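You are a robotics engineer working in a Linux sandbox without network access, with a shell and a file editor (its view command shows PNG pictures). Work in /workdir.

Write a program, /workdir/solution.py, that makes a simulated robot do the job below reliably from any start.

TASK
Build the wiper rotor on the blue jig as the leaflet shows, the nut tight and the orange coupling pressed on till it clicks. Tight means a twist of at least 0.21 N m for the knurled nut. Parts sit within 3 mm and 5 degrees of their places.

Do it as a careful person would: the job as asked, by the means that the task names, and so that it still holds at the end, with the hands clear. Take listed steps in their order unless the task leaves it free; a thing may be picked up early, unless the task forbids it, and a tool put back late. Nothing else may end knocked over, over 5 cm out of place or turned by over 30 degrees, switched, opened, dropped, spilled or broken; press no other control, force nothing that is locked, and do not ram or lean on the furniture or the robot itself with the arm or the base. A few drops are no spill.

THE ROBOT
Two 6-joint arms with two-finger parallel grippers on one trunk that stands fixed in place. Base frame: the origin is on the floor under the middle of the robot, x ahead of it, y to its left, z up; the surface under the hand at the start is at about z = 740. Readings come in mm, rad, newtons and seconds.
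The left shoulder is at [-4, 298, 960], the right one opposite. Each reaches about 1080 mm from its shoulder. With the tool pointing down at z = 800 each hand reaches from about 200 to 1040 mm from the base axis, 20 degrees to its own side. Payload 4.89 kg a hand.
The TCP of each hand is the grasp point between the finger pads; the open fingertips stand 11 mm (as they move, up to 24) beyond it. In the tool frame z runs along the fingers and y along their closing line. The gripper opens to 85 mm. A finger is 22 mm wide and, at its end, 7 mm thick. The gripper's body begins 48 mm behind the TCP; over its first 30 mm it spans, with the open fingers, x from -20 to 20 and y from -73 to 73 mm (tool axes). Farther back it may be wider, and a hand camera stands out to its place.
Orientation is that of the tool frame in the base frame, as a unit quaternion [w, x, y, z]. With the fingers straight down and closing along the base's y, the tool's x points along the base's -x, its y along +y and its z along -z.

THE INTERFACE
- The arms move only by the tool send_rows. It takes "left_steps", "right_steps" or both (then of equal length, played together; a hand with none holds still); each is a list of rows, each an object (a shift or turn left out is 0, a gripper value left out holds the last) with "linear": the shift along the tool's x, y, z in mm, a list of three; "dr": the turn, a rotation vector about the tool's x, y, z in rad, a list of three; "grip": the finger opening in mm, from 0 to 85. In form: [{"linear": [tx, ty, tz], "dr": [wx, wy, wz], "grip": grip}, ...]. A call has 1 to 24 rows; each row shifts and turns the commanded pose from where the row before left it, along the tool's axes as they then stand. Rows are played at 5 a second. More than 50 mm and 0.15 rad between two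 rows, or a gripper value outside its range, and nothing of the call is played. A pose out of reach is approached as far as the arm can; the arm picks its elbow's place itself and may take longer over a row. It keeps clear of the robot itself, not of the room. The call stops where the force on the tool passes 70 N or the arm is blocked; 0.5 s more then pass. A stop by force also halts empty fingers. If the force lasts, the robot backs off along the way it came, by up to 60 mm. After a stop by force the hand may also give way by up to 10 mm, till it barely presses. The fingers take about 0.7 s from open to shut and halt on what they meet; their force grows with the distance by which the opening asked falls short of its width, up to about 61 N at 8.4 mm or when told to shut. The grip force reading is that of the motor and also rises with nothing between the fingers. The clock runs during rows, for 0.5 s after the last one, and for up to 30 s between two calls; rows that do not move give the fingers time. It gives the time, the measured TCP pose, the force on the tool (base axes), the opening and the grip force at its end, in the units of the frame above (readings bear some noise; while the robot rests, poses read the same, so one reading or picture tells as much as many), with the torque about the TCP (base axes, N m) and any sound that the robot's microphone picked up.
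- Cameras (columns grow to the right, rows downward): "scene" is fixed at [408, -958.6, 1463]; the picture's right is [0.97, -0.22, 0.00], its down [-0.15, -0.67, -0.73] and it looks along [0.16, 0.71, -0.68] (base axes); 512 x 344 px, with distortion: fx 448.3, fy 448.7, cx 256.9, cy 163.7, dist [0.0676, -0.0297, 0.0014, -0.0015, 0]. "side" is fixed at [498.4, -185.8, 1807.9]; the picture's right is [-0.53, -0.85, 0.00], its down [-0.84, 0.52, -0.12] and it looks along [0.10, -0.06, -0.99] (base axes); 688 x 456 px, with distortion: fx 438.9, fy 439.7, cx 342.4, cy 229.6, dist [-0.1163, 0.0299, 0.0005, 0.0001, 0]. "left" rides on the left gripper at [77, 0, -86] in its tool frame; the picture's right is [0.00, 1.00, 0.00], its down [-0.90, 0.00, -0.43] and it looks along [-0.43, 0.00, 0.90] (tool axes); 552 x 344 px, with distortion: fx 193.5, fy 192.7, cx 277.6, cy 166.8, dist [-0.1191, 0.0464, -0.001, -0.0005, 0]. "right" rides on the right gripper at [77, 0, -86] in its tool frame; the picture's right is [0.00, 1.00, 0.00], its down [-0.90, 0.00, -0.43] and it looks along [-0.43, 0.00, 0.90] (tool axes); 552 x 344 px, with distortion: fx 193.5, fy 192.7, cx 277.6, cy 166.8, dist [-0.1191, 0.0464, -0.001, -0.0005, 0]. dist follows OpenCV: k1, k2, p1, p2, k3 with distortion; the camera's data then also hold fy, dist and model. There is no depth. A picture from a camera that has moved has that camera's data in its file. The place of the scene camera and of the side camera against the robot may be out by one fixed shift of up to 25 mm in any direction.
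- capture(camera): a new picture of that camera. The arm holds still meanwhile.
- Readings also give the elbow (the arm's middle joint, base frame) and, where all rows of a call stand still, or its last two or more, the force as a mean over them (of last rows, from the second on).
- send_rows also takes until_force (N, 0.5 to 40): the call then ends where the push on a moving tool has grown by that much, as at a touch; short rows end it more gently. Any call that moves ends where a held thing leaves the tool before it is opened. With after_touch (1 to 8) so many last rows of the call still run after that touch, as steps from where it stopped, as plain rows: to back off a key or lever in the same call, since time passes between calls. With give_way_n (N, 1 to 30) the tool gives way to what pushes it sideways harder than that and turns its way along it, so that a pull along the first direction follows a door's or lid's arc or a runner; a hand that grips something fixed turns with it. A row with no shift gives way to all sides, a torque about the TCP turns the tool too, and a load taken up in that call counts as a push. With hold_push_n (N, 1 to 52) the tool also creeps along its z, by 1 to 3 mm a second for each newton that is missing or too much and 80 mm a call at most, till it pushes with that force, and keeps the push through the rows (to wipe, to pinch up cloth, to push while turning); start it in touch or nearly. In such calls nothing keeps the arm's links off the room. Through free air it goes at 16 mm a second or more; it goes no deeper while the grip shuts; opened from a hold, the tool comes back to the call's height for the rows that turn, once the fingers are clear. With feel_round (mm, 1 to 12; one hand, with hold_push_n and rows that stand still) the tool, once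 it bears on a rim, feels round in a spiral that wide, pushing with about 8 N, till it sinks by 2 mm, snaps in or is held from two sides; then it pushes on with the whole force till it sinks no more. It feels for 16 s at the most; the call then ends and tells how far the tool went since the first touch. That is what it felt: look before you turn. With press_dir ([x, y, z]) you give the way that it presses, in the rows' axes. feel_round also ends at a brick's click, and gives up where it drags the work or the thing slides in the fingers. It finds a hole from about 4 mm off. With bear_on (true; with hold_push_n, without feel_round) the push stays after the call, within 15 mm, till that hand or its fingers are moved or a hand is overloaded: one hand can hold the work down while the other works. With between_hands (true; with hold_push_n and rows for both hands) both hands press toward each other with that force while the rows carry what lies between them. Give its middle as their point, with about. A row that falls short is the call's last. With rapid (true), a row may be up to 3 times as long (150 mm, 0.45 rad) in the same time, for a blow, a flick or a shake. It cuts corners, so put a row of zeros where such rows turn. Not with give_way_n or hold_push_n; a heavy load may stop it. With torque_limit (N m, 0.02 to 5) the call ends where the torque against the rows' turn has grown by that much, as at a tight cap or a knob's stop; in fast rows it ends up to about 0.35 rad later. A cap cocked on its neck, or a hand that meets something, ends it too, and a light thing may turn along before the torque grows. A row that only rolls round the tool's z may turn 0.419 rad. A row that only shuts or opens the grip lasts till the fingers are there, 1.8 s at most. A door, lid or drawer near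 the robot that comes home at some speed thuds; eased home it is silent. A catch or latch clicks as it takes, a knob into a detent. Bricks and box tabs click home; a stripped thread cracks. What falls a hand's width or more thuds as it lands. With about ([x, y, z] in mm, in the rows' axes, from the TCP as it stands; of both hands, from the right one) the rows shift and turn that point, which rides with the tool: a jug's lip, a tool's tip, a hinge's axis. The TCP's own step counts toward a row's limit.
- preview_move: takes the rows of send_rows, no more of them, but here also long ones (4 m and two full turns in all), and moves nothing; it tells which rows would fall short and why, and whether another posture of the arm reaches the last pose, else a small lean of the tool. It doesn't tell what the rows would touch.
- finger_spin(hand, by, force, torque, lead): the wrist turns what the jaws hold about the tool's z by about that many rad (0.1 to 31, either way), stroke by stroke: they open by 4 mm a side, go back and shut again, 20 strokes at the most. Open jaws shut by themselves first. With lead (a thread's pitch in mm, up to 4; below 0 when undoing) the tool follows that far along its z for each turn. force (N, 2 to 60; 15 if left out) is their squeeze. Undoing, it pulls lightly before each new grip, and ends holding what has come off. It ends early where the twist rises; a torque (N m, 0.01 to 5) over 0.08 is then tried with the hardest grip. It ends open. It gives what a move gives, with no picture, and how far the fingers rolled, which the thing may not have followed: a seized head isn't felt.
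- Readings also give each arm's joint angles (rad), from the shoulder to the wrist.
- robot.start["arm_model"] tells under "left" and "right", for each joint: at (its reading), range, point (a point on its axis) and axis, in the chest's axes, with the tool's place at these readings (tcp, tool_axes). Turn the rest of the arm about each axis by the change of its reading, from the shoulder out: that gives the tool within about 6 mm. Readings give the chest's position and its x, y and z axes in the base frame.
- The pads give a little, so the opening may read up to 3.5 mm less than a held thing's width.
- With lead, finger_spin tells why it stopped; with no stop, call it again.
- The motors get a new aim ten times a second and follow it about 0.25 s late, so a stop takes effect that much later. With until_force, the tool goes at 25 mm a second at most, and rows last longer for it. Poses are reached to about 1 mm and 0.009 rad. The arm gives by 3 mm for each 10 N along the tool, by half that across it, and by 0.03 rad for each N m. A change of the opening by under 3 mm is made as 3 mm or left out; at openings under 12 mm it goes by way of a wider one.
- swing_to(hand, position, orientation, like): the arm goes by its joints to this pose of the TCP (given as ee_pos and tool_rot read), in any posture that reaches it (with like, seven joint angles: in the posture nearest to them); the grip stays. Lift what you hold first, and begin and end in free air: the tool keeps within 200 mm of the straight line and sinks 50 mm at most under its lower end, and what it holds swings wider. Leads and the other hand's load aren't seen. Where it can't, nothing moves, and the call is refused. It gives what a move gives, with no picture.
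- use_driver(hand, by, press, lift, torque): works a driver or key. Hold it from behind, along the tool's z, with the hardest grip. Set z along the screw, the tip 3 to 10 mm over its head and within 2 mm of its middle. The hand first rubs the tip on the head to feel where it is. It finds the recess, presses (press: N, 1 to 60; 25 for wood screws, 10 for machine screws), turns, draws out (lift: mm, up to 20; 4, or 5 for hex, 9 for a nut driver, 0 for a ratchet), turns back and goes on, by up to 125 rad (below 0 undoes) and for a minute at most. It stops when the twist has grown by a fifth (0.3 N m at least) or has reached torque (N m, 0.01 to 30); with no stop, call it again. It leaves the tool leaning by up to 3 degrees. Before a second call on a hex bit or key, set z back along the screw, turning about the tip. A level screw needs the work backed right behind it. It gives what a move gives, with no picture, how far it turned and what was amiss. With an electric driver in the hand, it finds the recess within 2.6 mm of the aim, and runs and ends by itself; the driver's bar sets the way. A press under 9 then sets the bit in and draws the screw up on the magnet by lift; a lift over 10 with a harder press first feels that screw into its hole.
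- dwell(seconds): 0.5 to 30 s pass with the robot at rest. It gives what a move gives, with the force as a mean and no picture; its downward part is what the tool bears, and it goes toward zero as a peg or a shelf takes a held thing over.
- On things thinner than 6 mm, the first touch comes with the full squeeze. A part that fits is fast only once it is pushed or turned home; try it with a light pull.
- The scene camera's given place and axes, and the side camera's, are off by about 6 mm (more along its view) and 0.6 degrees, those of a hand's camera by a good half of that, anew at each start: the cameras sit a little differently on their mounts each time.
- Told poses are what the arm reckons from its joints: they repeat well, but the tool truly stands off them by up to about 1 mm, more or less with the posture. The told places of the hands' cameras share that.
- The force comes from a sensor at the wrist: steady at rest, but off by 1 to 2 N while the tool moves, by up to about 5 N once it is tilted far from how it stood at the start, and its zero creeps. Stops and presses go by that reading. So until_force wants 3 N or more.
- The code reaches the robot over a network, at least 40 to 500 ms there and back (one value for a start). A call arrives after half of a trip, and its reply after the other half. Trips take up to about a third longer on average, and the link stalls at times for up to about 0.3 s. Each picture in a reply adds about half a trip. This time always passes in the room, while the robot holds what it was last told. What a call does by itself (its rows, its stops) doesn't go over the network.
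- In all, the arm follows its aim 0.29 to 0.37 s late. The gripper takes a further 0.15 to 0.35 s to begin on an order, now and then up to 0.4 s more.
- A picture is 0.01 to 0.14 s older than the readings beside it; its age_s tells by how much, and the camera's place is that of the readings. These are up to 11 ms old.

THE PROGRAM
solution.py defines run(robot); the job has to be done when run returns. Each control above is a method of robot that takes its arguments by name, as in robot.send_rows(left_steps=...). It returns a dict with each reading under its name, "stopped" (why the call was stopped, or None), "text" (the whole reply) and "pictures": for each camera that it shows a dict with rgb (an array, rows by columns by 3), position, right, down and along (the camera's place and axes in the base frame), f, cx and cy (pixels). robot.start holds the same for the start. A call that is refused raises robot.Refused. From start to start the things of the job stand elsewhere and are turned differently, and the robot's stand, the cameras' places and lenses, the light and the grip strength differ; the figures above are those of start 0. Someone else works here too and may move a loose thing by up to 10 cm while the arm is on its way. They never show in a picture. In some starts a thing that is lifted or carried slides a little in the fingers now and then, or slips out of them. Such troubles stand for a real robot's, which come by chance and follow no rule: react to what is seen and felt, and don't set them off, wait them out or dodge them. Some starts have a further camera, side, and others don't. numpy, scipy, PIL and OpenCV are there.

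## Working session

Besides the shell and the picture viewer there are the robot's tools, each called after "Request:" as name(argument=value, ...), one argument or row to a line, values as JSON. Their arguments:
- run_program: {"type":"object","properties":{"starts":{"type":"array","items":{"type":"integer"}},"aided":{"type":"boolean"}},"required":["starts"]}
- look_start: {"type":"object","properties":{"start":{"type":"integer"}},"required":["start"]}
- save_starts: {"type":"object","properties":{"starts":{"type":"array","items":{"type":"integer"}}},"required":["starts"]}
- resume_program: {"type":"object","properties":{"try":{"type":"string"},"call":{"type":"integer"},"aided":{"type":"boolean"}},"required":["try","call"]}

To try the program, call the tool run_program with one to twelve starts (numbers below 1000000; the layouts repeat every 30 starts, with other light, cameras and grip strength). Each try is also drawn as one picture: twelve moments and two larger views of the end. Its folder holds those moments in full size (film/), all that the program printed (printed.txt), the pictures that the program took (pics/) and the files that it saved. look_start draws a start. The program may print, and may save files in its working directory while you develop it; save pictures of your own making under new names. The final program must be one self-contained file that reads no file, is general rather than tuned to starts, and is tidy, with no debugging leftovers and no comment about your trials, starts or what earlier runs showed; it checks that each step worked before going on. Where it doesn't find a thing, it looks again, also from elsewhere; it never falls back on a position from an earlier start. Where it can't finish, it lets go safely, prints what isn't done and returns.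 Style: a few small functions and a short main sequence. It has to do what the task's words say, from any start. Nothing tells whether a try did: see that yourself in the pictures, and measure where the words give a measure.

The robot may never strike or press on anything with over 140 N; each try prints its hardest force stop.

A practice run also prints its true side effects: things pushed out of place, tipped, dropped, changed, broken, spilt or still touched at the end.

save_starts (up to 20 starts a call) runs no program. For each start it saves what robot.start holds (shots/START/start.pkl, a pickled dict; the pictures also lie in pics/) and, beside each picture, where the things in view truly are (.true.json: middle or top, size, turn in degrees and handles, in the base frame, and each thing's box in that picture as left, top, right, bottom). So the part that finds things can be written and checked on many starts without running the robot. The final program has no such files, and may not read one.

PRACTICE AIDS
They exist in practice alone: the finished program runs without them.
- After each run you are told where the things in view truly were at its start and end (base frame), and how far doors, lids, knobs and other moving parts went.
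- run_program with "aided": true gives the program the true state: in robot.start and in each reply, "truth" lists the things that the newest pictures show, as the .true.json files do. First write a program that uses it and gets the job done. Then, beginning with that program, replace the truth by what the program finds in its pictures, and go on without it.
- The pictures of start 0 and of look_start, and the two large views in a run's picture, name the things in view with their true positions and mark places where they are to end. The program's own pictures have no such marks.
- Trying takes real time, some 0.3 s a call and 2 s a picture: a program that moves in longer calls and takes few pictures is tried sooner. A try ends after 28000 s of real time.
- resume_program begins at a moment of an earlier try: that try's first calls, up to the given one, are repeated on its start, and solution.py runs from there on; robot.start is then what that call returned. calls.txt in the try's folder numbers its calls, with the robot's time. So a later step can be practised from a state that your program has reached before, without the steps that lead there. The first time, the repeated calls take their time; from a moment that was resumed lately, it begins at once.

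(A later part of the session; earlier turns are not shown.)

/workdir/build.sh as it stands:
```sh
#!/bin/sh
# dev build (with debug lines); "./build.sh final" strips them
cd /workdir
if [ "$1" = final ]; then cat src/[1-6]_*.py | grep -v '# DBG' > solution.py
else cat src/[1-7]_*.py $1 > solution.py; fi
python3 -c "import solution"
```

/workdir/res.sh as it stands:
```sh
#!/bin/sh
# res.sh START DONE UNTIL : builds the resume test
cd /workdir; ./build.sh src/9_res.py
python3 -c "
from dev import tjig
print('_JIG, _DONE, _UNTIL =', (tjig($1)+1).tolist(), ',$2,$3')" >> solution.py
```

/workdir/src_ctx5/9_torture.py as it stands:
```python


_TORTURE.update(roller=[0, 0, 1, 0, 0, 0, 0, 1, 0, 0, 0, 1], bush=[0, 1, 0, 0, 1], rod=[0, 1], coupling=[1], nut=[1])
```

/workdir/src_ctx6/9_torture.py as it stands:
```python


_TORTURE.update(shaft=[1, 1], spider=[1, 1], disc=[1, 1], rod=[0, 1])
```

```bash
cd /workdir && cat src/5_handle.py
```

```text
# ---------------------------------------------------------------- looking round

def park(arm):
    arm.travel(at(arm.base + (360, 100 if arm.side == "left" else -100, 0), TABLE + 340), 0, height=TABLE + 280)


def look_round(bench, xy):
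    """Pictures of a place from all sides."""
    return [bench.arm.look_from(at(xy - back * heading(yaw), TABLE + 330), yaw)
            for yaw, back in [(0, 130), (-140, 150), (-90, 20), (0, 0), (150, 150), (90, 20)]]


def in_the_open(bench, part):
    """Tells whether a finding is a real thing, not a picture in the leaflet."""
    ahead, aside = (part.xy - bench.leaflet.xy) @ about_z(bench.leaflet.yaw)[:2, :2]
    return ahead < 0 or abs(aside) > 215 + ahead / 2


def unhidden(bench, name, views):
    """The views without the known things; a rod may lie across the low ones on the jig."""
    obstacles = bench.obstacles()
    low = (obstacles[:, 3] < JIG_TOP + 17) & (np.linalg.norm(obstacles[:, :2] - bench.jig.xy, axis=1) < 80)
    return [view.without(obstacles[~low] if name == "rod" else obstacles) for view in views]


def examine(bench, name, xy):
    """Looks closely at a place: lists a part of that name in whatever pose it is there; tells whether it is."""
    arm, kind, obstacles = bench.arm, KINDS[name], bench.obstacles()
    arm.rise()
    arm.grip(85)
    for z in (TABLE + 110, TABLE + 175, TRAVEL):
        eyes = [at(xy + (z - TABLE) / 5 * heading(angle), z + 86) for angle in (0, 120, 240)]
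        if z == TRAVEL or all(room(arm, eye - tool_axes(90) @ CAMERA, 90, 0, 85, obstacles) > 25 for eye in eyes):
            break
    tag("examine", name, xy)  # DBG
    views = unhidden(bench, name, [arm.look_from(eye, 90) for eye in eyes])
    arm.rise()
    floor, reach = bench.floor(xy), kind.height / 2 + 40
    across = name == "rod" and np.linalg.norm(xy - bench.jig.xy) < 150
    parts = find_lying(views, name, xy - reach, xy + reach, RAISED if across else [floor])[:1]
    for part in parts:
        part.xy, part.yaw, part.score = fit([kind.side], views, part.xy, part.yaw, part.floor)
    for start in [part.xy for part in parts] + [xy]:
        if kind.shape:
            there, _, share = fit(kind.shape, views, start, 0, floor + 2, (7, 4, 2, 1.5))
            parts.append(Part(name, there, 0, share - 0.15, floor))
            bore = np.mean([BORE.contrast(view, at(there, floor)[None], gap=2.5) for view in views])
            if name == "coupling" and share > 0.3 and bore > 0.7:
                parts.append(Part(name, there, 0, bore, floor, "inverted"))
    note("examined", xy, z, *parts)  # DBG
    best = max(parts, key=lambda part: part.score, default=None)
    if best and best.score > 0.24:
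        bench.loose.append(best)
    return best in bench.loose


def missing(bench):
    return Counter(name for name, _, _ in STEPS[bench.done:]) - Counter(part.name for part in bench.loose)


def find_fallen(bench, views):
    """Looks for the missing parts in any pose, on the table and on the jig."""
    for name, count in missing(bench).items():
        rest, jig = unhidden(bench, name, views), bench.jig.xy
        low, high = jig - (372, 750), jig + (WALL + (-60 if name == "rod" else 25), 490)
        if not KINDS[name].side:
            parts = find_askew(rest, name, low, high) + (find_toppled(rest, low, high) if name == "shaft" else [])
            bench.loose += best_apart(part for part in parts if in_the_open(bench, part))[:1]
            note("askew", *bench.loose[-1:])  # DBG
            continue
        hints = (find_lying(rest, name, low, high, [TABLE]) + find_small(rest, low, high)
                 + find_lying(rest, name, jig - 160, jig + 160, RAISED[1:] if name == "rod" else [JIG_TOP])
                 + find_small(rest, jig - 100, jig + 100, JIG_TOP))
        hints = best_apart(part for part in hints if part.name == name and in_the_open(bench, part))
        note("hints", *hints[:8])  # DBG
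        for hint in hints[:count + 3]:
            if missing(bench)[name] and all(np.linalg.norm(hint.xy - part.xy) > 10 for part in bench.loose):
                examine(bench, name, hint.xy)


def survey(bench, views=()):
    """Lists the loose parts anew; where some are missing, it looks again from other sides."""
    arm, jig = bench.arm, bench.jig
    low, high = jig.xy - (330, 520), jig.xy + (300, 470)
    arm.rise()
    arm.grip(85)
    for yaw, lane in [(90, -40), (-90, 40)]:
        tag("survey")  # DBG
        stations = np.arange(-450, 250, 115) * np.sin(np.radians(yaw))
        views = list(views) + [arm.look_from(at(jig.xy + (lane + 40 * (-1) ** k, y), TABLE + 350), yaw)
                               for k, y in enumerate(stations[::-1])]
        found = find_racked(views, bench.rack) + find_large(views, low, high) + find_small(views, low, high)
        note("found", *found)  # DBG
        bench.loose = []
        for part in sorted(found, key=lambda part: (part.name == "coupling", np.linalg.norm(part.xy - jig.xy))):
            if part.score > 0.33 and in_the_open(bench, part) and not bench.on_jig(part) and missing(bench)[part.name]:
                if part.name == "coupling":
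                    examine(bench, part.name, part.xy)
                else:
                    bench.loose.append(part)
        if not missing(bench):
            break
    bench.bare = Plan(views, low, high, TABLE, 5.0)
    if missing(bench):
        find_fallen(bench, views)
    if missing(bench):
        tag("round")  # DBG
        find_fallen(bench, look_round(bench, jig.xy))


def prepare(bench):
    """Finds the jig, calibrates the camera on it, and finds everything else."""
    park(bench.left)
    bench.jig = Part("jig", find_jig(bench.arm))
    views = look_round(bench, bench.jig.xy)
    calibrate(bench.arm, views, bench.jig)
    bench.rack, bench.leaflet = find_fixtures(views, bench.jig)
    note(bench.jig, bench.rack, bench.leaflet)  # DBG
    survey(bench, views)


# ---------------------------------------------------------------- taking and putting

def turn_over(bench, arm, disc):
    """Pinches the rim of a disc that stands on its hub, rolls it over in the air and lays it down again."""
    def rim_at(yaw, height, back=0.0):
        return at(disc.xy - (53 + back) * heading(yaw), TABLE + height)

    def free(yaw):
        return min(room(arm, rim_at(yaw, 29, back), yaw, 55, 20, bench.obstacles(but=disc), spin)
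                   for back, spin in product((0, 22), (-90, 0, 90)))

    yaw = max(arm.bearing(disc.xy) + np.array(sorted(range(-80, 81, 10), key=abs)), key=lambda yaw: min(free(yaw), 15))
    note("turn over", disc, yaw, free(yaw))  # DBG
    if free(yaw) < 0:
        raise Trouble("there is no room to turn the disc over")
    arm.travel(rim_at(yaw, 140, 22), yaw, 55)
    arm.grip(20)
    try:
        arm.roll(90)
        arm.go(rim_at(yaw, 50, 22))
        arm.feel(rim_at(yaw, 22, 22), force=4)
        height = arm.pos[2] + 1.5 - TABLE
        arm.go(rim_at(yaw, height, 22))
        arm.feel(rim_at(yaw, height))
        arm.grip(0)
        arm.go(rim_at(yaw, 140), step=10)
        arm.roll(0)
        arm.roll(-90)
        note("rolled", arm.pos, arm.width, arm.force)  # DBG
        arm.feel(rim_at(yaw, height + 2), force=4)
        arm.grip(20)
        arm.feel(rim_at(yaw, height + 2))
        arm.go(at(rim_at(yaw, 0, 22), arm.aim[2]), step=8)
    finally:
        arm.rise(TABLE + 140)
        arm.roll(0)


def seize(bench, arm, part, grasp, pos, deeper=0.0):
    """Goes down to a loose part and shuts the fingers on it; a wide plate may meet the fingertips early."""
    arm.go(pos + 32 * UP, step=12)
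    touched = arm.feel(pos - deeper * UP)
    if np.linalg.norm(arm.pos - pos) > (14 if part.name in ("spider", "disc") else 3 + deeper):
        raise Lost(f"something is in the way at the {part.name}")
    arm.grip(grasp.width - 5.5)
    note("gripped", arm.pos, arm.pos - pos, arm.width, arm.reply[arm.side + "_grip_force"], arm.force)  # DBG
    if not -2.2 < arm.width - grasp.width < (9 if part.pose == "askew" or grasp.pose == "lying" else 2.2):
        arm.grip(grasp.opening)
        if touched and part.name == "disc":
            turn_over(bench, arm, part)
        raise Lost(f"the fingers did not close on the {part.name}")
    arm.held = grasp
    bench.loose.remove(part)


def pick(bench, arm, part, grasp, yaw):
    """Takes a standing part, after a close look at it."""
    arm.travel(at(grasp.pos(part.xy, part.floor, yaw), TRAVEL), yaw, grasp.tilt)
    arm.grip(grasp.opening)
    arm.go(grasp.pos(part.xy, part.floor + (50 if part.name in ("roller", "rod", "shaft") else 40), yaw))
    if part.name != "rod" and part.pose != "askew":
        tag("hover", part.name, part.xy, part.yaw)  # DBG
        xy, part.yaw, share = fit(KINDS[part.name].shape, [arm.look()], part.xy, part.yaw, part.floor)
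        note("hover", part.name, xy, xy - part.xy, share, "yaw", yaw, "tilt", grasp.tilt)  # DBG
        if share < 0.28:
            raise Lost(f"the {part.name} is no longer where it was")
        part.xy = xy
    grasp.turn = part.yaw - yaw
    seize(bench, arm, part, grasp, grasp.pos(part.xy, part.floor, yaw), deeper=6 * (part.pose == "askew"))


def pick_low(bench, arm, part, grasp, pos, yaw, tilt):
    """Takes a part that is not upright, and turns it in the air as the grasp demands."""
    note("pick low", part, pos, yaw, tilt, grasp.tilt, grasp.width)  # DBG
    arm.travel(at(pos, TRAVEL), yaw, tilt)
    arm.grip(grasp.opening)
    seize(bench, arm, part, grasp, pos, deeper=3)
    grasp.foot = grasp.foot + arm.axes[2] * (pos[2] - arm.pos[2])
    arm.rise(max(clear_height(arm, pos[:2], yaw, bench.obstacles()), TABLE + 85), step=15)
    arm.go(arm.aim, yaw, grasp.tilt)


def carry(bench, arm, xy, foot, yaw):
    """Brings the held part's foot to a place, steadily and no higher than the things on the way demand."""
    grasp, obstacles = arm.held, bench.obstacles()
    goal = grasp.pos(xy, foot, yaw)
    top = max(clear_height(arm, place, yaw, obstacles) for place in np.linspace(arm.aim[:2], goal[:2], 20))
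    poses = arm.route(goal, yaw, grasp.tilt, max(top, goal[2], TRAVEL))
    for way in np.linspace(poses[:-1], poses[1:], 40, axis=1):
        heights = np.maximum.accumulate([clear_height(arm, pose[:2], pose[2], obstacles) for pose in way])
        for leg in sorted({np.searchsorted(heights, heights[0] + 20) - 1, len(way) - 1}):
            arm.rise(heights[leg], step=20)
            arm.go(at(way[leg], max(heights[leg], arm.aim[2])), way[leg, 2], step=25)
    arm.go(goal, step=20)
    tag("over", grasp.name, xy, foot)  # DBG
    arm.look()  # DBG


def lower(arm, xy, foot):
    """Feels the held part down till its foot is at a height or it touches; returns the foot's height."""
    arm.feel(arm.held.pos(xy, foot, arm.yaw))
    note("lowered", arm.pos + arm.axes @ arm.held.foot, "aim", xy, foot)  # DBG
    return (arm.pos + arm.axes @ arm.held.foot)[2]


def captive(arm):
    """Tells whether the held part is hemmed in from both sides, as in a socket."""
    middle, touches = arm.pos + 2.5 * UP, []
    for side in (-8, 8):
        arm.go(middle)
        touches.append(arm.feel(middle + side * arm.axes[:, 1], force=4))
    arm.go(middle)
    note("captive", touches)  # DBG
    return all(touches)


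NUDGES = np.vstack([(0, 0), 2 * heading((0, 180, 90, 270)), 3.5 * heading((0, 180, 45, 225, 135, 315))])


def enter(arm, xy, goal, play=2.5, clear=0.0):
    """Lowers the held part to within `play` of a height, or a shaft or rod till it is hemmed in.

    Where it catches, it is lifted to `clear` over that height at least, and tried a little aside."""
    name = arm.held.name
    for nudge in NUDGES @ about_z(arm.yaw)[:2, :2].T:
        arm.go(at(arm.held.pos(xy + nudge, 0, arm.yaw), arm.aim[2]))
        reached = lower(arm, xy + nudge, goal - 2)
        if play and reached < goal + play or name in ("shaft", "rod") and captive(arm):
            return
        arm.rise(max(arm.pos[2] + 6, arm.held.pos(xy, goal + clear, arm.yaw)[2]), step=10)
    raise Lost(f"the {name} did not go into its place")


def release(arm):
    opening, arm.held = arm.held.width + 13, None
    arm.grip(opening)
    arm.rise(arm.pos[2] + 55, step=15)
    arm.rise()


def free_spots(bench, arm):
    """Places for the held part, the best first: the rack's slots for an upright rod, else bare table."""
    grasp, plan, obstacles = arm.held, bench.bare, bench.obstacles(len(STEPS))
    if grasp.name == "rod" and grasp.pose == "upright":
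        return [xy for xy in bench.rack.around(RACK_SLOTS) if all(np.linalg.norm(xy - p.xy) > 15 for p in bench.loose)]
    plain = np.linalg.norm(np.nan_to_num(plan.colour, nan=1) * (1, 4, 2), axis=2) < 0.45
    wide = cv2.distanceTransform(np.pad(plain, 1).astype(np.uint8), cv2.DIST_L2, 5)[1:-1, 1:-1] * plan.scale
    spots = [xy for xy in plan.place(4 * np.argwhere(wide[::4, ::4] > grasp.radius + 15))
             if np.linalg.norm(xy - bench.jig.xy) > 150 and np.linalg.norm(xy - bench.arm.base[:2]) > 400
             and all(a.reaches(at(xy, TRAVEL + 30), a.bearing(xy)) for a in (arm, bench.arm))]
    free = [gap(at(xy, TABLE - 99)[None], obstacles) - grasp.radius for xy in spots]
    order = np.argsort([np.linalg.norm(xy - arm.pos[:2]) / 15 - min(f, 50) for xy, f in zip(spots, free)])
    return [spots[k] for k in order if free[k] > 12]


def put_down(bench, arm):
    """Puts the held part on a free place, a lying one so that there is room to stand it up even if it rolls."""
    grasp, obstacles = arm.held, bench.obstacles()
    floor = RACK_FLOOR if grasp.name == "rod" and grasp.pose == "upright" else TABLE
    for xy in free_spots(bench, arm):
        yaws = np.arange(-180, 180, 7.5)
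        if grasp.pose == "lying":
            parts = [Part(grasp.name, xy + 12 * (-1) ** k * heading(yaw + grasp.turn + 90), yaw + grasp.turn, pose="lying")
                     for k, yaw in enumerate(yaws)]
            good = [bool(plan_low(bench, bench.arm, part, turning(part))) for part in parts]
            yaws = yaws[np.all([np.roll(good, k) for k in range(-2, 3)], axis=0)]
        yaw, free = best_yaw(arm, grasp, xy, floor, obstacles, yaws) if len(yaws) else (0, 0)
        if free >= 2:
            break
    else:
        raise Trouble(f"there is no room to put the {grasp.name} down")
    note("put down", grasp.name, grasp.pose, xy, yaw, free)  # DBG
    carry(bench, arm, xy, floor + 50, yaw)
    if floor == RACK_FLOOR:
        enter(arm, xy, floor, clear=33)
    else:
        lower(arm, xy, floor - 4)
    release(arm)
    return Part(grasp.name, xy, yaw + grasp.turn, floor=floor)


def shift(bench, part):
    """One move toward standing a part where the right hand can take it; the left hand helps where it must."""
    for arm in (bench.arm, bench.left):
        low = part.pose in ("lying", "inverted") and plan_righting(bench, arm, part)
        way = low or part.pose != "lying" and plan_pick(arm, part, bench.obstacles(but=part))
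        if way:
            break
    else:
        raise Trouble(f"neither hand can get at the {part.name}")
    if arm is bench.left:
        park(bench.arm)
    if arm is bench.left and not low:
        arm.grip(85)
        calibrate(arm, [arm.look_from(at(bench.jig.xy + (x, 280), TABLE + 330), 0) for x in (-270, -210, -150)])
    (pick_low if low else pick)(bench, arm, part, *way)
    put = put_down(bench, arm)
    if arm is bench.left:
        park(arm)
    if part.pose in ("upright", "askew") or part.name == "shaft" or put.floor == RACK_FLOOR:
        bench.loose.append(put)
    elif not examine(bench, put.name, put.xy):
        raise Lost(f"the {put.name} did not stay where it was put")


def awkward(bench, part):
    """Tells whether the right hand could not take a part upright once the rotor has grown."""
    stage = max(k for k, step in enumerate(STEPS) if step[0] == part.name)
    return (part.pose != "upright" or part.floor == JIG_TOP or part.name not in ("shaft", "rod")
            and not plan_pick(bench.arm, part, bench.obstacles(stage, part, used_up=True), upright=True))


def make_room(bench):
    """Stands up what has fallen, and shifts the parts that stand awkwardly."""
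    for _ in range(5):
        parts = [part for part in bench.loose if awkward(bench, part)]
        for part in sorted(parts, key=lambda part: part.pose == "upright"):
            if awkward(bench, part):
                shift(bench, part)


def take(bench, name, goal):
    """Picks up the part of that name which is nearest to its goal."""
    for _ in range(5):
        parts = sorted((p for p in bench.loose if p.name == name), key=lambda p: np.linalg.norm(p.xy - goal))
        if not parts:
            raise Trouble(f"no {name} was found")
        for part in parts:
            way = part.pose == "upright" and plan_pick(bench.arm, part, bench.obstacles(but=part), name != "rod")
            if way:
                return pick(bench, bench.arm, part, *way)
        shift(bench, parts[0])
    raise Trouble(f"the hand cannot get at the {name}")
```

```bash
cd /workdir && cat src/6_steps.py src/7_debug.py src/9_torture.py
```

```text
# ---------------------------------------------------------------- the steps

def present(bench, rod, foot, above):
    """Brings the held part over its place, turned as it must sit and with room for the hand."""
    arm, grasp = bench.arm, bench.arm.held
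    yaws = bench.jig.yaw - grasp.turn + np.array(ARMS) if grasp.name in ("shaft", "spider") else None
    yaw, free = best_yaw(arm, grasp, bench.seat(rod), foot, bench.around(rod), yaws)
    note("present", grasp.name, yaw, free)  # DBG
    if free < 0:
        raise Trouble(f"there is no room for the hand to fit the {grasp.name}")
    carry(bench, arm, bench.tips[rod] if grasp.name in ("bush", "roller") else bench.seat(rod), above, yaw)


def stand(bench, rod, foot):
    """The shaft between the jig's pins, or a rod into its socket."""
    present(bench, rod, foot, foot + 38)
    enter(bench.arm, bench.seat(rod), foot, play=2.5 if rod is None else 0, clear=17)


def thread(bench, rod, foot):
    """A bush or a roller over the tip of its rod, and down as far as the rod lets the hand go."""
    arm = bench.arm
    lowest = max(foot - 2, ROD_TIP - 43 - KINDS[arm.held.name].hang)
    present(bench, rod, lowest, ROD_TIP + 25)
    enter(arm, bench.tips[rod], ROD_TIP - 15)
    lower(arm, bench.seat(rod), ROD_TIP - 32)
    lower(arm, bench.seat(rod), lowest)


def slide_on(bench, rod, foot):
    """A part down over the shaft's tip, till it rests."""
    name = bench.arm.held.name
    present(bench, rod, foot, SHAFT_TIP + 18)
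    enter(bench.arm, bench.jig.xy, foot + KINDS[name].proud, play=4 if name in ("spider", "coupling") else 10)


FITTING = {"shaft": stand, "rod": stand, "bush": thread, "roller": thread}


def straighten(bench):
    """Takes each rod that leans by its top roller and sets it upright, so that the spider's holes meet it."""
    arm, (grasp, _), foot = bench.arm, next(grasps("roller")), ROLLER_TOP - 24
    for rod, tip in enumerate(bench.tips):
        lean = (tip - bench.seat(rod)) * 0.8
        if np.linalg.norm(lean) > 1.5:
            note("straighten", rod, lean)  # DBG
            yaw, _ = best_yaw(arm, grasp, bench.seat(rod), foot, bench.around(rod))
            pos = grasp.pos(bench.seat(rod), foot, yaw)
            arm.travel(at(pos[:2] + lean, TRAVEL), yaw)
            arm.grip(grasp.opening + 6)
            arm.go(pos + at(lean, 45))
            arm.feel(pos + at(lean, 0))
            arm.grip(KINDS["roller"].width - 3)
            arm.go(pos)
            arm.grip(grasp.opening)
            arm.rise(step=20)


def top_height(bench, opening, expected):
    """Feels for the top of what is on the shaft with the fingertips; returns by how much it is too high."""
    arm = bench.arm
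    arm.rise(TRAVEL + 10, step=10)
    arm.grip(opening)
    arm.feel(at(bench.jig.xy, expected + FINGERTIPS - 3))
    note("top height", arm.pos[2] - FINGERTIPS - expected)  # DBG
    return arm.pos[2] - FINGERTIPS - expected


def tighten(bench):
    """Runs the nut down the thread till it takes well over the twist that is asked for."""
    arm, (grasp, _), seat = bench.arm, next(grasps("nut")), STEPS[bench.done][2]
    arm.travel(at(bench.jig.xy, TRAVEL), arm.bearing(bench.jig.xy))
    arm.grip(grasp.opening)
    arm.feel(grasp.pos(bench.jig.xy, seat + KINDS["nut"].proud, arm.yaw))
    for _ in range(4):
        reply = arm.read(bench.robot.finger_spin(hand=arm.side, by=24, force=15, torque=0.32, lead=2.2))
        log(arm, [], {}); note("spin", arm.pos, reply.get("fingers rolled"), reply["text"][-60:])  # DBG
        if reply["stopped"]:
            break
    height = top_height(bench, 17, seat + KINDS["nut"].height)
    arm.rise(step=15)
    if "rose to the torque" not in reply["text"] or height > 3:
        raise Trouble("the nut did not come tight at the end of its thread")


def press_home(bench):
    """Presses on the coupling with the shut fingers, ever harder, till it has clicked."""
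    arm, top = bench.arm, STEPS[bench.done][2] + KINDS["coupling"].height
    arm.travel(at(bench.jig.xy, TRAVEL + 10), arm.bearing(bench.jig.xy))
    top_height(bench, 0, top)
    for push in (15, 25, 35, 45, 52):
        if "snap" not in arm.heard:
            arm.send([{}] * 8, hold_push_n=push)
            note("press", push, arm.pos, arm.force)  # DBG
    height = top_height(bench, 0, top)
    arm.rise(TRAVEL + 10, step=10)
    if "snap" not in arm.heard or height > 3:
        raise Trouble("the coupling did not click home")


def find_tip(bench, views, rod, steps):
    """Where a rod's tip leans to: seen on the bare rod, or on the top roller where little of it is bare."""
    seat = bench.seat(rod)
    top = max([JIG_TOP + 16] + [foot + KINDS[name].height for name, k, foot in steps if k == rod and name != "rod"])
    if ROD_TIP - top > 60:
        lean, score = find_bar(views, at(seat, ROD_FOOT), (top + 3 - ROD_FOOT, 130), 4, 0.105)
        return Part("rod", seat + lean * (ROD_TIP - ROD_FOOT), 0, score)
    xy, _, share = fit(KINDS["roller"].shape, views, seat, 0, top - 32, (6, 3, 1.5))
    return Part("rod", seat + (xy - seat) * (ROD_TIP - ROD_FOOT) / (top - ROD_FOOT), 0, share)


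def rod_stands(bench, rod, tip):
    """Makes sure of a rod that seems to stand in its socket by shutting the fingers on it."""
    arm, (grasp, _), foot = bench.arm, next(grasps("rod")), ROD_FOOT + 10
    yaw, free = best_yaw(arm, grasp, tip.xy, foot, bench.around(rod))
    note("in place rod", tip, tip.xy - bench.seat(rod), free)  # DBG
    if tip.score < 0.5 or free < 0:
        return False
    arm.travel(at(tip.xy, TRAVEL), yaw)
    arm.grip(grasp.opening)
    arm.go(grasp.pos(tip.xy, foot + 40, yaw))
    arm.feel(grasp.pos(tip.xy, foot, yaw))
    arm.grip(grasp.width - 4)
    there = abs(arm.width - grasp.width) < 2
    note("pinch", arm.width)  # DBG
    arm.grip(grasp.opening)
    arm.rise(step=20)
    arm.grip(85)
    return there


def in_place(bench, offered=True):
    """Looks at the rotor, twice if need be: tells whether this step's part is on, and finds the rods' tips."""
    arm, (name, rod, foot) = bench.arm, STEPS[bench.done]
    arm.rise()
    arm.grip(85)
    for offsets in (85 * heading((90, 150, 210, 270)), 65 * heading((290, 240, 120, 70))):
        tag("inspect", name, rod, foot)  # DBG
        views = [arm.look_from(at(bench.jig.xy + offset, TRAVEL + 86), 0) for offset in offsets]
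        if not offered:
            there = False
        elif name == "rod":
            there = rod_stands(bench, rod, find_tip(bench, views, rod, []))
        else:
            fits = [fit(KINDS[name].shape, views, bench.seat(rod), bench.jig.yaw, height)
                    for height in {foot, foot + KINDS[name].proud}]
            note("in place", name, *[c for xy, yaw, share in fits for c in (xy - bench.seat(rod), yaw, share)])  # DBG
            there = max(share for _, _, share in fits) > (0.42 if name in ("spider", "disc") else 0.32)
            there = there and (name != "shaft" or has_stem(views, bench.jig.xy, JIG_TOP))
        if there or not offered:
            break
    steps = STEPS[:bench.done + there]
    if len(steps) < 17:
        tips = [find_tip(bench, views, k, steps) for k in range(min(len(steps) - 1, 3))]
        note("tips", *[c for k, t in enumerate(tips) for c in (t.xy - bench.seat(k), t.score)])  # DBG
        bench.tips = [tip.xy for tip in tips]
    return there


def tidy(bench):
    """Puts down what a hand still holds, and gets the left arm out of the way."""
    for arm in (bench.left, bench.arm):
        if arm.held:
            put_down(bench, arm)
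        arm.rise()
    park(bench.left)


def fit_next(bench):
    """Fits the leaflet's next part; where that goes amiss, it looks round and tries again."""
    name, rod, foot = STEPS[bench.done]
    note("STEP", bench.done, name, rod, bench.arm.reply["time"])  # DBG
    offered = False
    for again in range(10):
        try:
            if again:
                tidy(bench)
                if in_place(bench, offered):
                    return
                survey(bench)
            if again or not bench.done:
                make_room(bench)
            if name == "spider":
                straighten(bench)
            take(bench, name, bench.seat(rod))
            offered, bench.arm.heard = True, ""
            FITTING.get(name, slide_on)(bench, rod, foot)
            release(bench.arm)
            if in_place(bench):
                return
            print(f"The {name} is not in its place; looking again.")
        except Lost as why:
            note("LOST", str(why))  # DBG
            print(f"It seems that {why}; looking again.")
    raise Trouble(f"the {name} could not be fitted")


def let_go(bench):
    """Leaves both hands empty and clear of the work, as far as that can be done."""
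    def set_down(arm):
        if arm.held:
            arm.feel(at(arm.pos, TABLE + FINGERTIPS))
            release(arm)
        park(arm)

    for action, subject in [(tidy, bench), (set_down, bench.left), (set_down, bench.arm)]:
        try:
            action(subject)
        except (Trouble, bench.robot.Refused) as why:
            print(f"While clearing up, {why}.")


def run(robot):
    bench = Bench(robot)
    try:
        prepare(bench)
        for name, _, _ in STEPS:
            fit_next(bench)
            if name == "nut":
                tighten(bench)
            if name == "coupling":
                press_home(bench)
            bench.done += 1
        print("The rotor is built, the nut is tight and the coupling has clicked.")
    except Exception as why:
        import traceback; note(traceback.format_exc() if not isinstance(why, Trouble) else "")  # DBG
        note("STOPPED", str(why))  # DBG
        print(f"Stopped: {why}.  Not done:", ", ".join(name for name, _, _ in STEPS[bench.done:]))
    let_go(bench)
    tag("end"); bench.arm.look_from(at(bench.jig.xy - (120, 0), TABLE + 330), 0)  # DBG


_LOG = {"call": 0, "pics": []}


def note(*things):
    def short(x):
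        if isinstance(x, Part):
            return "%s %s yaw %.1f sc %.2f" % (x.name + {"upright": "", "lying": "/L", "inverted": "/I", "askew": "/A"}[x.pose], np.round(x.xy, 1), x.yaw, x.score)
        return np.round(x, 2).tolist() if isinstance(x, (np.ndarray, float, np.floating)) else x
    with open("log.txt", "a") as f:
        print("#%d" % _LOG["call"], *[short(x) for x in things], file=f)


def log(arm, rows, options):
    _LOG["call"] += 1
    r = arm.reply
    heard = [line for line in r["text"].split("\n") if line.startswith("heard")]
    if arm.held and abs(arm.width - _LOG.get("w", 0)) > 0.5 and _LOG.get("held"):
        note("    width changed", _LOG["w"], arm.width)
    _LOG["w"], _LOG["held"] = arm.width, arm.held
    if "short" in r["text"] or "reach" in r["text"]:
        note("    TEXT", r["text"].replace("\n", " | "))
    if r["stopped"] or heard:
        note("   ", arm.side, arm.pos, "F", arm.force, "w", arm.width, heard, (r["stopped"] or "").replace("the force on the tool changed by as much as was asked", "TOUCH").split("; the commanded")[0][:150])


def log_look(arm, reply):
    _LOG["call"] += 1
    import pickle
    _LOG["pics"].append(dict(call=_LOG["call"], side=arm.side, pos=arm.pos, axes=arm.axes, yaw=arm.yaw, tilt=arm.tilt, width=arm.width,
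                             mount=arm.mount, truth=reply.get("truth"), tag=_LOG.get("tag")))
    pickle.dump(_LOG["pics"], open("looks.pkl", "wb"))


_TORTURE, _ROWS = {}, dict(shaft=13, rod=17)


def torture(arm, rows, options):
    """Practice only: opens the fingers at a random moment of a carry."""
    if not arm.held or not _TORTURE:
        return
    rng = _LOG.setdefault("rng", np.random.default_rng(int(abs(arm.robot.start["right_ee_pos"][0]) * 10 + abs(arm.robot.start["pictures"]["scene"]["position"][0]) * 100)))
    if _LOG.get("grasp") is not arm.held:
        _LOG["grasp"], chances = arm.held, _TORTURE.get(arm.held.name, [])
        plain = arm.held.pose == "upright" and abs(arm.held.tilt) < 36
        _LOG["rows"] = rng.integers(2, _ROWS.get(arm.held.name, 27)) if plain and chances and chances.pop(0) else 10 ** 6
    if options:
        _LOG["rows"] = 10 ** 6
    if _LOG["rows"] < len(rows):
        k = _LOG["rows"]
        rows = rows[:k + 3]
        rows[k] = dict(rows[k], grip=arm.held.width + 8)
        name, arm.held = arm.held.name, None
        arm.send(rows)
        note("TORTURE", name, arm.pos)
        raise Lost(f"the {name} was let fall for practice")
    _LOG["rows"] -= len(rows)


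def tag(*what):
    _LOG["tag"] = what


_TORTURE.update(shaft=[1, 1, 1, 1])
_UNTIL = 1
_fit_next = fit_next


def fit_next(bench):
    if bench.done >= _UNTIL:
        raise Trouble("practice ends here")
    _fit_next(bench)
```

```bash
cd /workdir && cat src/9_res.py && cat rep.py brief.py && for s in 137 145 130 131 133 134; do echo == $s; grep -n "TORTURE" runs/029_start$s/log.txt | tail -2; tail -3 runs/029_start$s/calls.txt | cut -c1-150; done; ./res.sh 137 0 1
```

```text
def resume(robot, done):
    if "arm_model" not in robot.start:
        robot.start["arm_model"] = {"left": {"point": [[60.0, 420.0, 0.0]]}, "right": {"point": [[60.0, -420.0, 0.0]]}}
    bench = Bench(robot)
    bench.done = done
    try:
        bench.arm.rise()
        bench.arm.grip(85)
        prepare(bench)
        bench.done -= 1
        in_place(bench, False) if 3 < done < 17 else None
        bench.done += 1
        for _ in range(3):
            try:
                make_room(bench)
                break
            except Lost as why:
                note("LOST", str(why)); tidy(bench); survey(bench)
        for name, _, _ in STEPS[done:_UNTIL]:
            fit_next(bench)
            if name == "nut":
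                tighten(bench)
            if name == "coupling":
                press_home(bench)
            bench.done += 1
        print("done")
    except (Trouble, robot.Refused) as why:
        note("STOPPED", str(why))
        print("Stopped", why)
    let_go(bench)


def find_jig(arm):
    arm.look_from(at((540, -250), TABLE + 420), 0)
    return np.array(_JIG, float)


def run(robot):
    resume(robot, _DONE)
import sys,glob,re
run=int(sys.argv[1])
for d in sorted(glob.glob(f'/workdir/runs/{run:03d}_start*')):
    L=open(d+'/log.txt').read().splitlines(); out=[]
    n=lambda k:sum(k in l for l in L)
    extra=[]; step=None; cnt=0
    for l in L:
        if ' STEP ' in l:
            if step and cnt>{'bush':3,'roller':3}.get(step[1],1): extra.append(f'{step[0]}{step[1]}x{cnt}')
            step=l.split()[2:4]; cnt=0
        cnt+=' lowered ' in l
    g=lambda k,i:[re.sub(r'.*'+k,'',l).strip()[:i] for l in L if k in l]
    print(d.split('start')[1],'lower+',extra,'straight',n('straighten'),'putdown',n('put down'),'TEXT',n('TEXT'),'top',g('top height',5),'press',len(g(' press ',3)),'spin',n(' spin '),'left',n('    left ')+max(n('mount')-1,0))
import sys,re
run=int(sys.argv[1])
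for s in sys.argv[2:]:
    print('==',s)
    for l in open(f'/workdir/runs/{run:03d}_start{s}/log.txt'):
        if re.search(r'TORT|LOST|STOP|pick low|put down|askew|captive \[(F|.*F)|examined(?!.*coupling [^/]*yaw 0.0)|TEXT|hints|STEP',l):
            l=re.sub(r' yaw 0.0| +(?= )','',l.strip())
            if 'TEXT' in l: l=l[:12]+l[-170:]
            print(l[:215])
== 137
11:#59 TORTURE shaft [626.5, -199.9, 956.6]
158 254.4 s send_rows
159 255.4 s send_rows
160 255.5 s capture
== 145
35:#170 TORTURE shaft [696.3, -213.4, 955.3]
47:#226 TORTURE shaft [726.3, -298.7, 956.6]
325 543.5 s send_rows
326 544.7 s send_rows
327 545.0 s capture
== 130
22:#110 TORTURE shaft [674.9, -201.1, 955.8]
184 265.6 s send_rows
185 265.7 s capture
186 267.6 s send_rows
== 131
11:#59 TORTURE shaft [462.4, -82.6, 954.3]
23:#115 TORTURE shaft [554.0, -258.1, 953.9]
190 280.4 s send_rows
191 280.6 s capture
192 282.4 s send_rows
== 133
40:#162 TORTURE shaft [609.9, -172.2, 956.6]
236 423.4 s send_rows
237 423.6 s capture
238 425.2 s send_rows
== 134
23:#114 TORTURE shaft [350.2, -236.8, 956.5]
35:#170 TORTURE shaft [575.2, -249.5, 956.8]
243 310.7 s send_rows
244 310.8 s capture
245 312.4 s send_rows
```

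Request:
resume_program(
  try="runs/029_start137",
  call=60,
)

```text
start 137: the program ran to its end; ended at 362 s after 165 calls; force stops 0; side effects: none; picture: runs/030_start137/film.png
truly, at the start (base frame, mm): rotor shaft middle [508.0, -73.0, 832.0], turned -174.0 degrees; guide rod middle [765.0, -155.0, 811.0], turned -90.0 degrees; thrust bush middle [420.0, -296.0, 746.0], turned 130.0 degrees; wiper roller middle [702.0, -389.0, 756.0], turned 110.0 degrees; wiper roller middle [733.0, -495.0, 756.0], turned 117.0 degrees; wiper roller middle [453.0, -433.0, 756.0], turned 36.0 degrees; guide rod middle [765.0, -200.0, 811.0], turned -90.0 degrees; thrust bush middle [496.0, -368.0, 746.0], turned 68.0 degrees; wiper roller middle [639.0, -405.0, 756.0], turned 70.0 degrees; wiper roller middle [391.0, -359.0, 756.0], turned 167.0 degrees; wiper roller middle [707.0, -325.0, 756.0], turned 104.0 degrees; guide rod middle [765.0, -245.0, 811.0], turned -90.0 degrees; thrust bush middle [550.0, -275.0, 746.0], turned 154.0 degrees; wiper roller middle [482.0, -549.0, 756.0], turned 73.0 degrees; wiper roller middle [518.0, -176.0, 756.0], turned -3.0 degrees; wiper roller middle [644.0, -346.0, 756.0], turned 55.0 degrees
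truly, at the end (base frame, mm): rotor shaft middle [619.0, -210.0, 842.0], turned 150.0 degrees; guide rod middle [765.0, -155.0, 811.0], turned -90.0 degrees; thrust bush middle [420.0, -296.0, 746.0], turned 130.0 degrees; wiper roller middle [702.0, -389.0, 756.0], turned 110.0 degrees; wiper roller middle [733.0, -495.0, 756.0], turned 117.0 degrees; wiper roller middle [453.0, -433.0, 756.0], turned 36.0 degrees; guide rod middle [765.0, -200.0, 811.0], turned -90.0 degrees; thrust bush middle [496.0, -368.0, 746.0], turned 68.0 degrees; wiper roller middle [639.0, -405.0, 756.0], turned 70.0 degrees; wiper roller middle [391.0, -359.0, 756.0], turned 167.0 degrees; wiper roller middle [707.0, -325.0, 756.0], turned 104.0 degrees; guide rod middle [765.0, -245.0, 811.0], turned -90.0 degrees; thrust bush middle [550.0, -275.0, 746.0], turned 154.0 degrees; wiper roller middle [482.0, -549.0, 756.0], turned 73.0 degrees; wiper roller middle [500.0, -211.0, 756.0], turned -52.0 degrees; wiper roller middle [644.0, -346.0, 756.0], turned 55.0 degrees
It seems that the shaft is no longer where it was; looking again.
done
```

```bash
cd /workdir && ls runs | tail -3 && cut -c1-220 runs/030_start137/log.txt
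```

```text
029_start139
029_start145
030_start137
#22 mount [2.03, -3.41, -0.42, -0.05, 0.37, -0.07] 0.32 [625.54, -200.77, -0.12]
#22 jig [ 625.5 -200.8] yaw -0.1 sc 0.00 rack [ 765.4 -200.9] yaw -0.2 sc 0.92 leaflet [ 822.4 -176.9] yaw -0.2 sc 0.88
#37 stem [525.87, 176.83] 0.16
#37 found rod [ 765.4 -200.9] yaw 0.0 sc 0.68 rod [ 765.5 -155.9] yaw 0.0 sc 0.62 rod [ 765.2 -245.9] yaw 0.0 sc 0.64 spider [525.9 176.8] yaw 32.4 sc 0.80 disc [703.5  30.7] yaw 0.0 sc 0.89 roller [ 499.5 -210.8] yaw 0.
#50 examined [719.89, -91.89] 850.0 coupling/L [719.3 -91.7] yaw 307.4 sc 0.40 coupling [719.7 -91.9] yaw 0.0 sc 0.84 coupling [719.7 -91.9] yaw 0.0 sc 0.84
#65 stem [526.01, 176.9] 0.2
#65 found rod [ 765.4 -200.9] yaw 0.0 sc 0.65 rod [ 765.5 -155.9] yaw 0.0 sc 0.63 rod [ 765.2 -245.9] yaw 0.0 sc 0.62 spider [526.  176.9] yaw 32.1 sc 0.87 disc [703.5  30.7] yaw 0.0 sc 0.88 roller [ 499.5 -210.8] yaw 0.
#79 examined [719.92, -91.78] 850.0 coupling/L [720.2 -91.9] yaw 0.6 sc 0.32 coupling [719.6 -92. ] yaw 0.0 sc 0.82 coupling [719.6 -92. ] yaw 0.0 sc 0.82
#79 askew shaft/L [ 430.8 -180.7] yaw 193.0 sc 0.58
#79 pick low shaft/L [ 430.8 -180.7] yaw 193.0 sc 0.58 [441.25, -178.32, 768.03] 373 15 -75 16.0
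#84 gripped [441.6, -177.5, 766.3] [0.35, 0.82, -1.73] 16.5 32.2 [-1.0, 0.6, 6.1]
#86 put down shaft upright [395.54, -160.77] 22.5 42.54
#90     right [399.1, -159.1, 826.1] F [-1.6, -1.4, -4.9] w 16.5 [] stopped in row 13 (right hand): TOUCH
#90 lowered [395.14, -160.8, 744.86] aim [395.54, -160.77] 736.0
#93 STEP 0 shaft None 259.8
#97 hover shaft [396.85, -160.09] [1.31, 0.67] 0.13 yaw 22.5 tilt 0
#97 LOST the shaft is no longer where it was
#108 tips
#123 stem [526.39, 176.34] 0.12
#123 stem [414.12, -150.79] 0.67
#123 found rod [ 765.4 -200.9] yaw 0.0 sc 0.73 rod [ 765.5 -155.9] yaw 0.0 sc 0.66 rod [ 765.2 -245.9] yaw 0.0 sc 0.72 spider [526.4 176.3] yaw 31.9 sc 0.80 shaft [ 414.1 -150.8] yaw 24.7 sc 0.75 disc [703.5  30.7] yaw 0
#136 examined [720.17, -91.88] 850.0 coupling/L [719.9 -91.9] yaw -0.0 sc 0.34 coupling [719.6 -91.9] yaw 0.0 sc 0.83 coupling [719.6 -91.9] yaw 0.0 sc 0.83
#140 hover shaft [414.18, -151.07] [0.06, -0.28] 0.68 yaw 22.5 tilt 0
#143 gripped [414.1, -151.0, 899.7] [-0.08, 0.07, 0.7] 11.7 28.6 [-0.5, 1.2, -0.2]
#143 present shaft -1.44 99.0
#149     right [625.7, -200.3, 909.5] F [-0.4, 0.9, -2.4] w 11.7 [] stopped in row 10 (right hand): TOUCH
#149 lowered [625.39, -199.66, 750.5] aim [625.54, -200.77] 748.0
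#161 in place shaft [0.12, 0.77] -0.28 0.5
#161 stem [625.54, -200.77] 0.7
#161 tips
```

View /workdir/runs/030_start137/film.png

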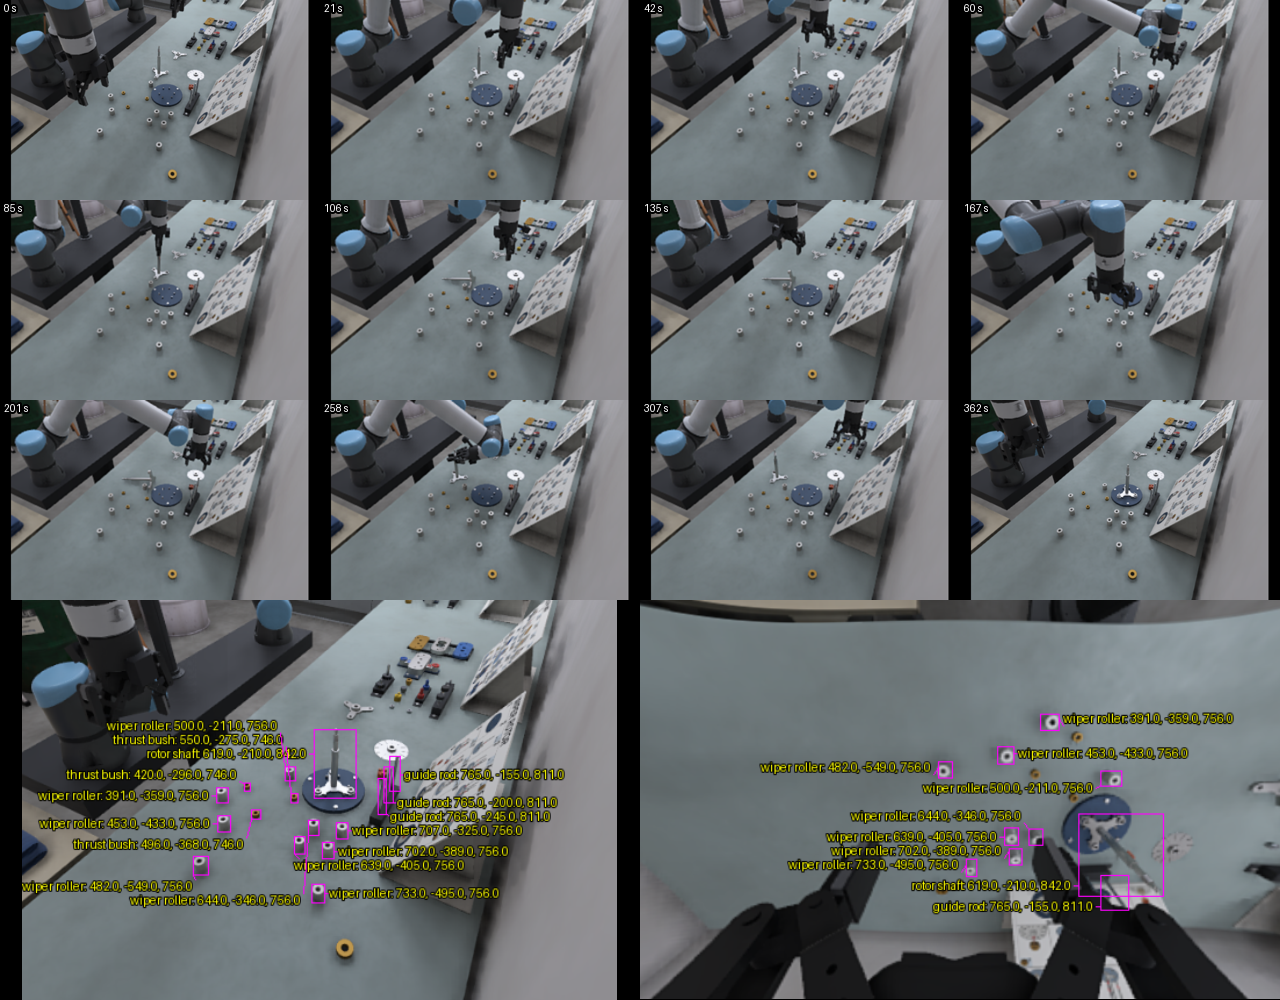

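```bash
cd /workdir && ./build.sh src/9_torture.py
```

```text
(no output)
```

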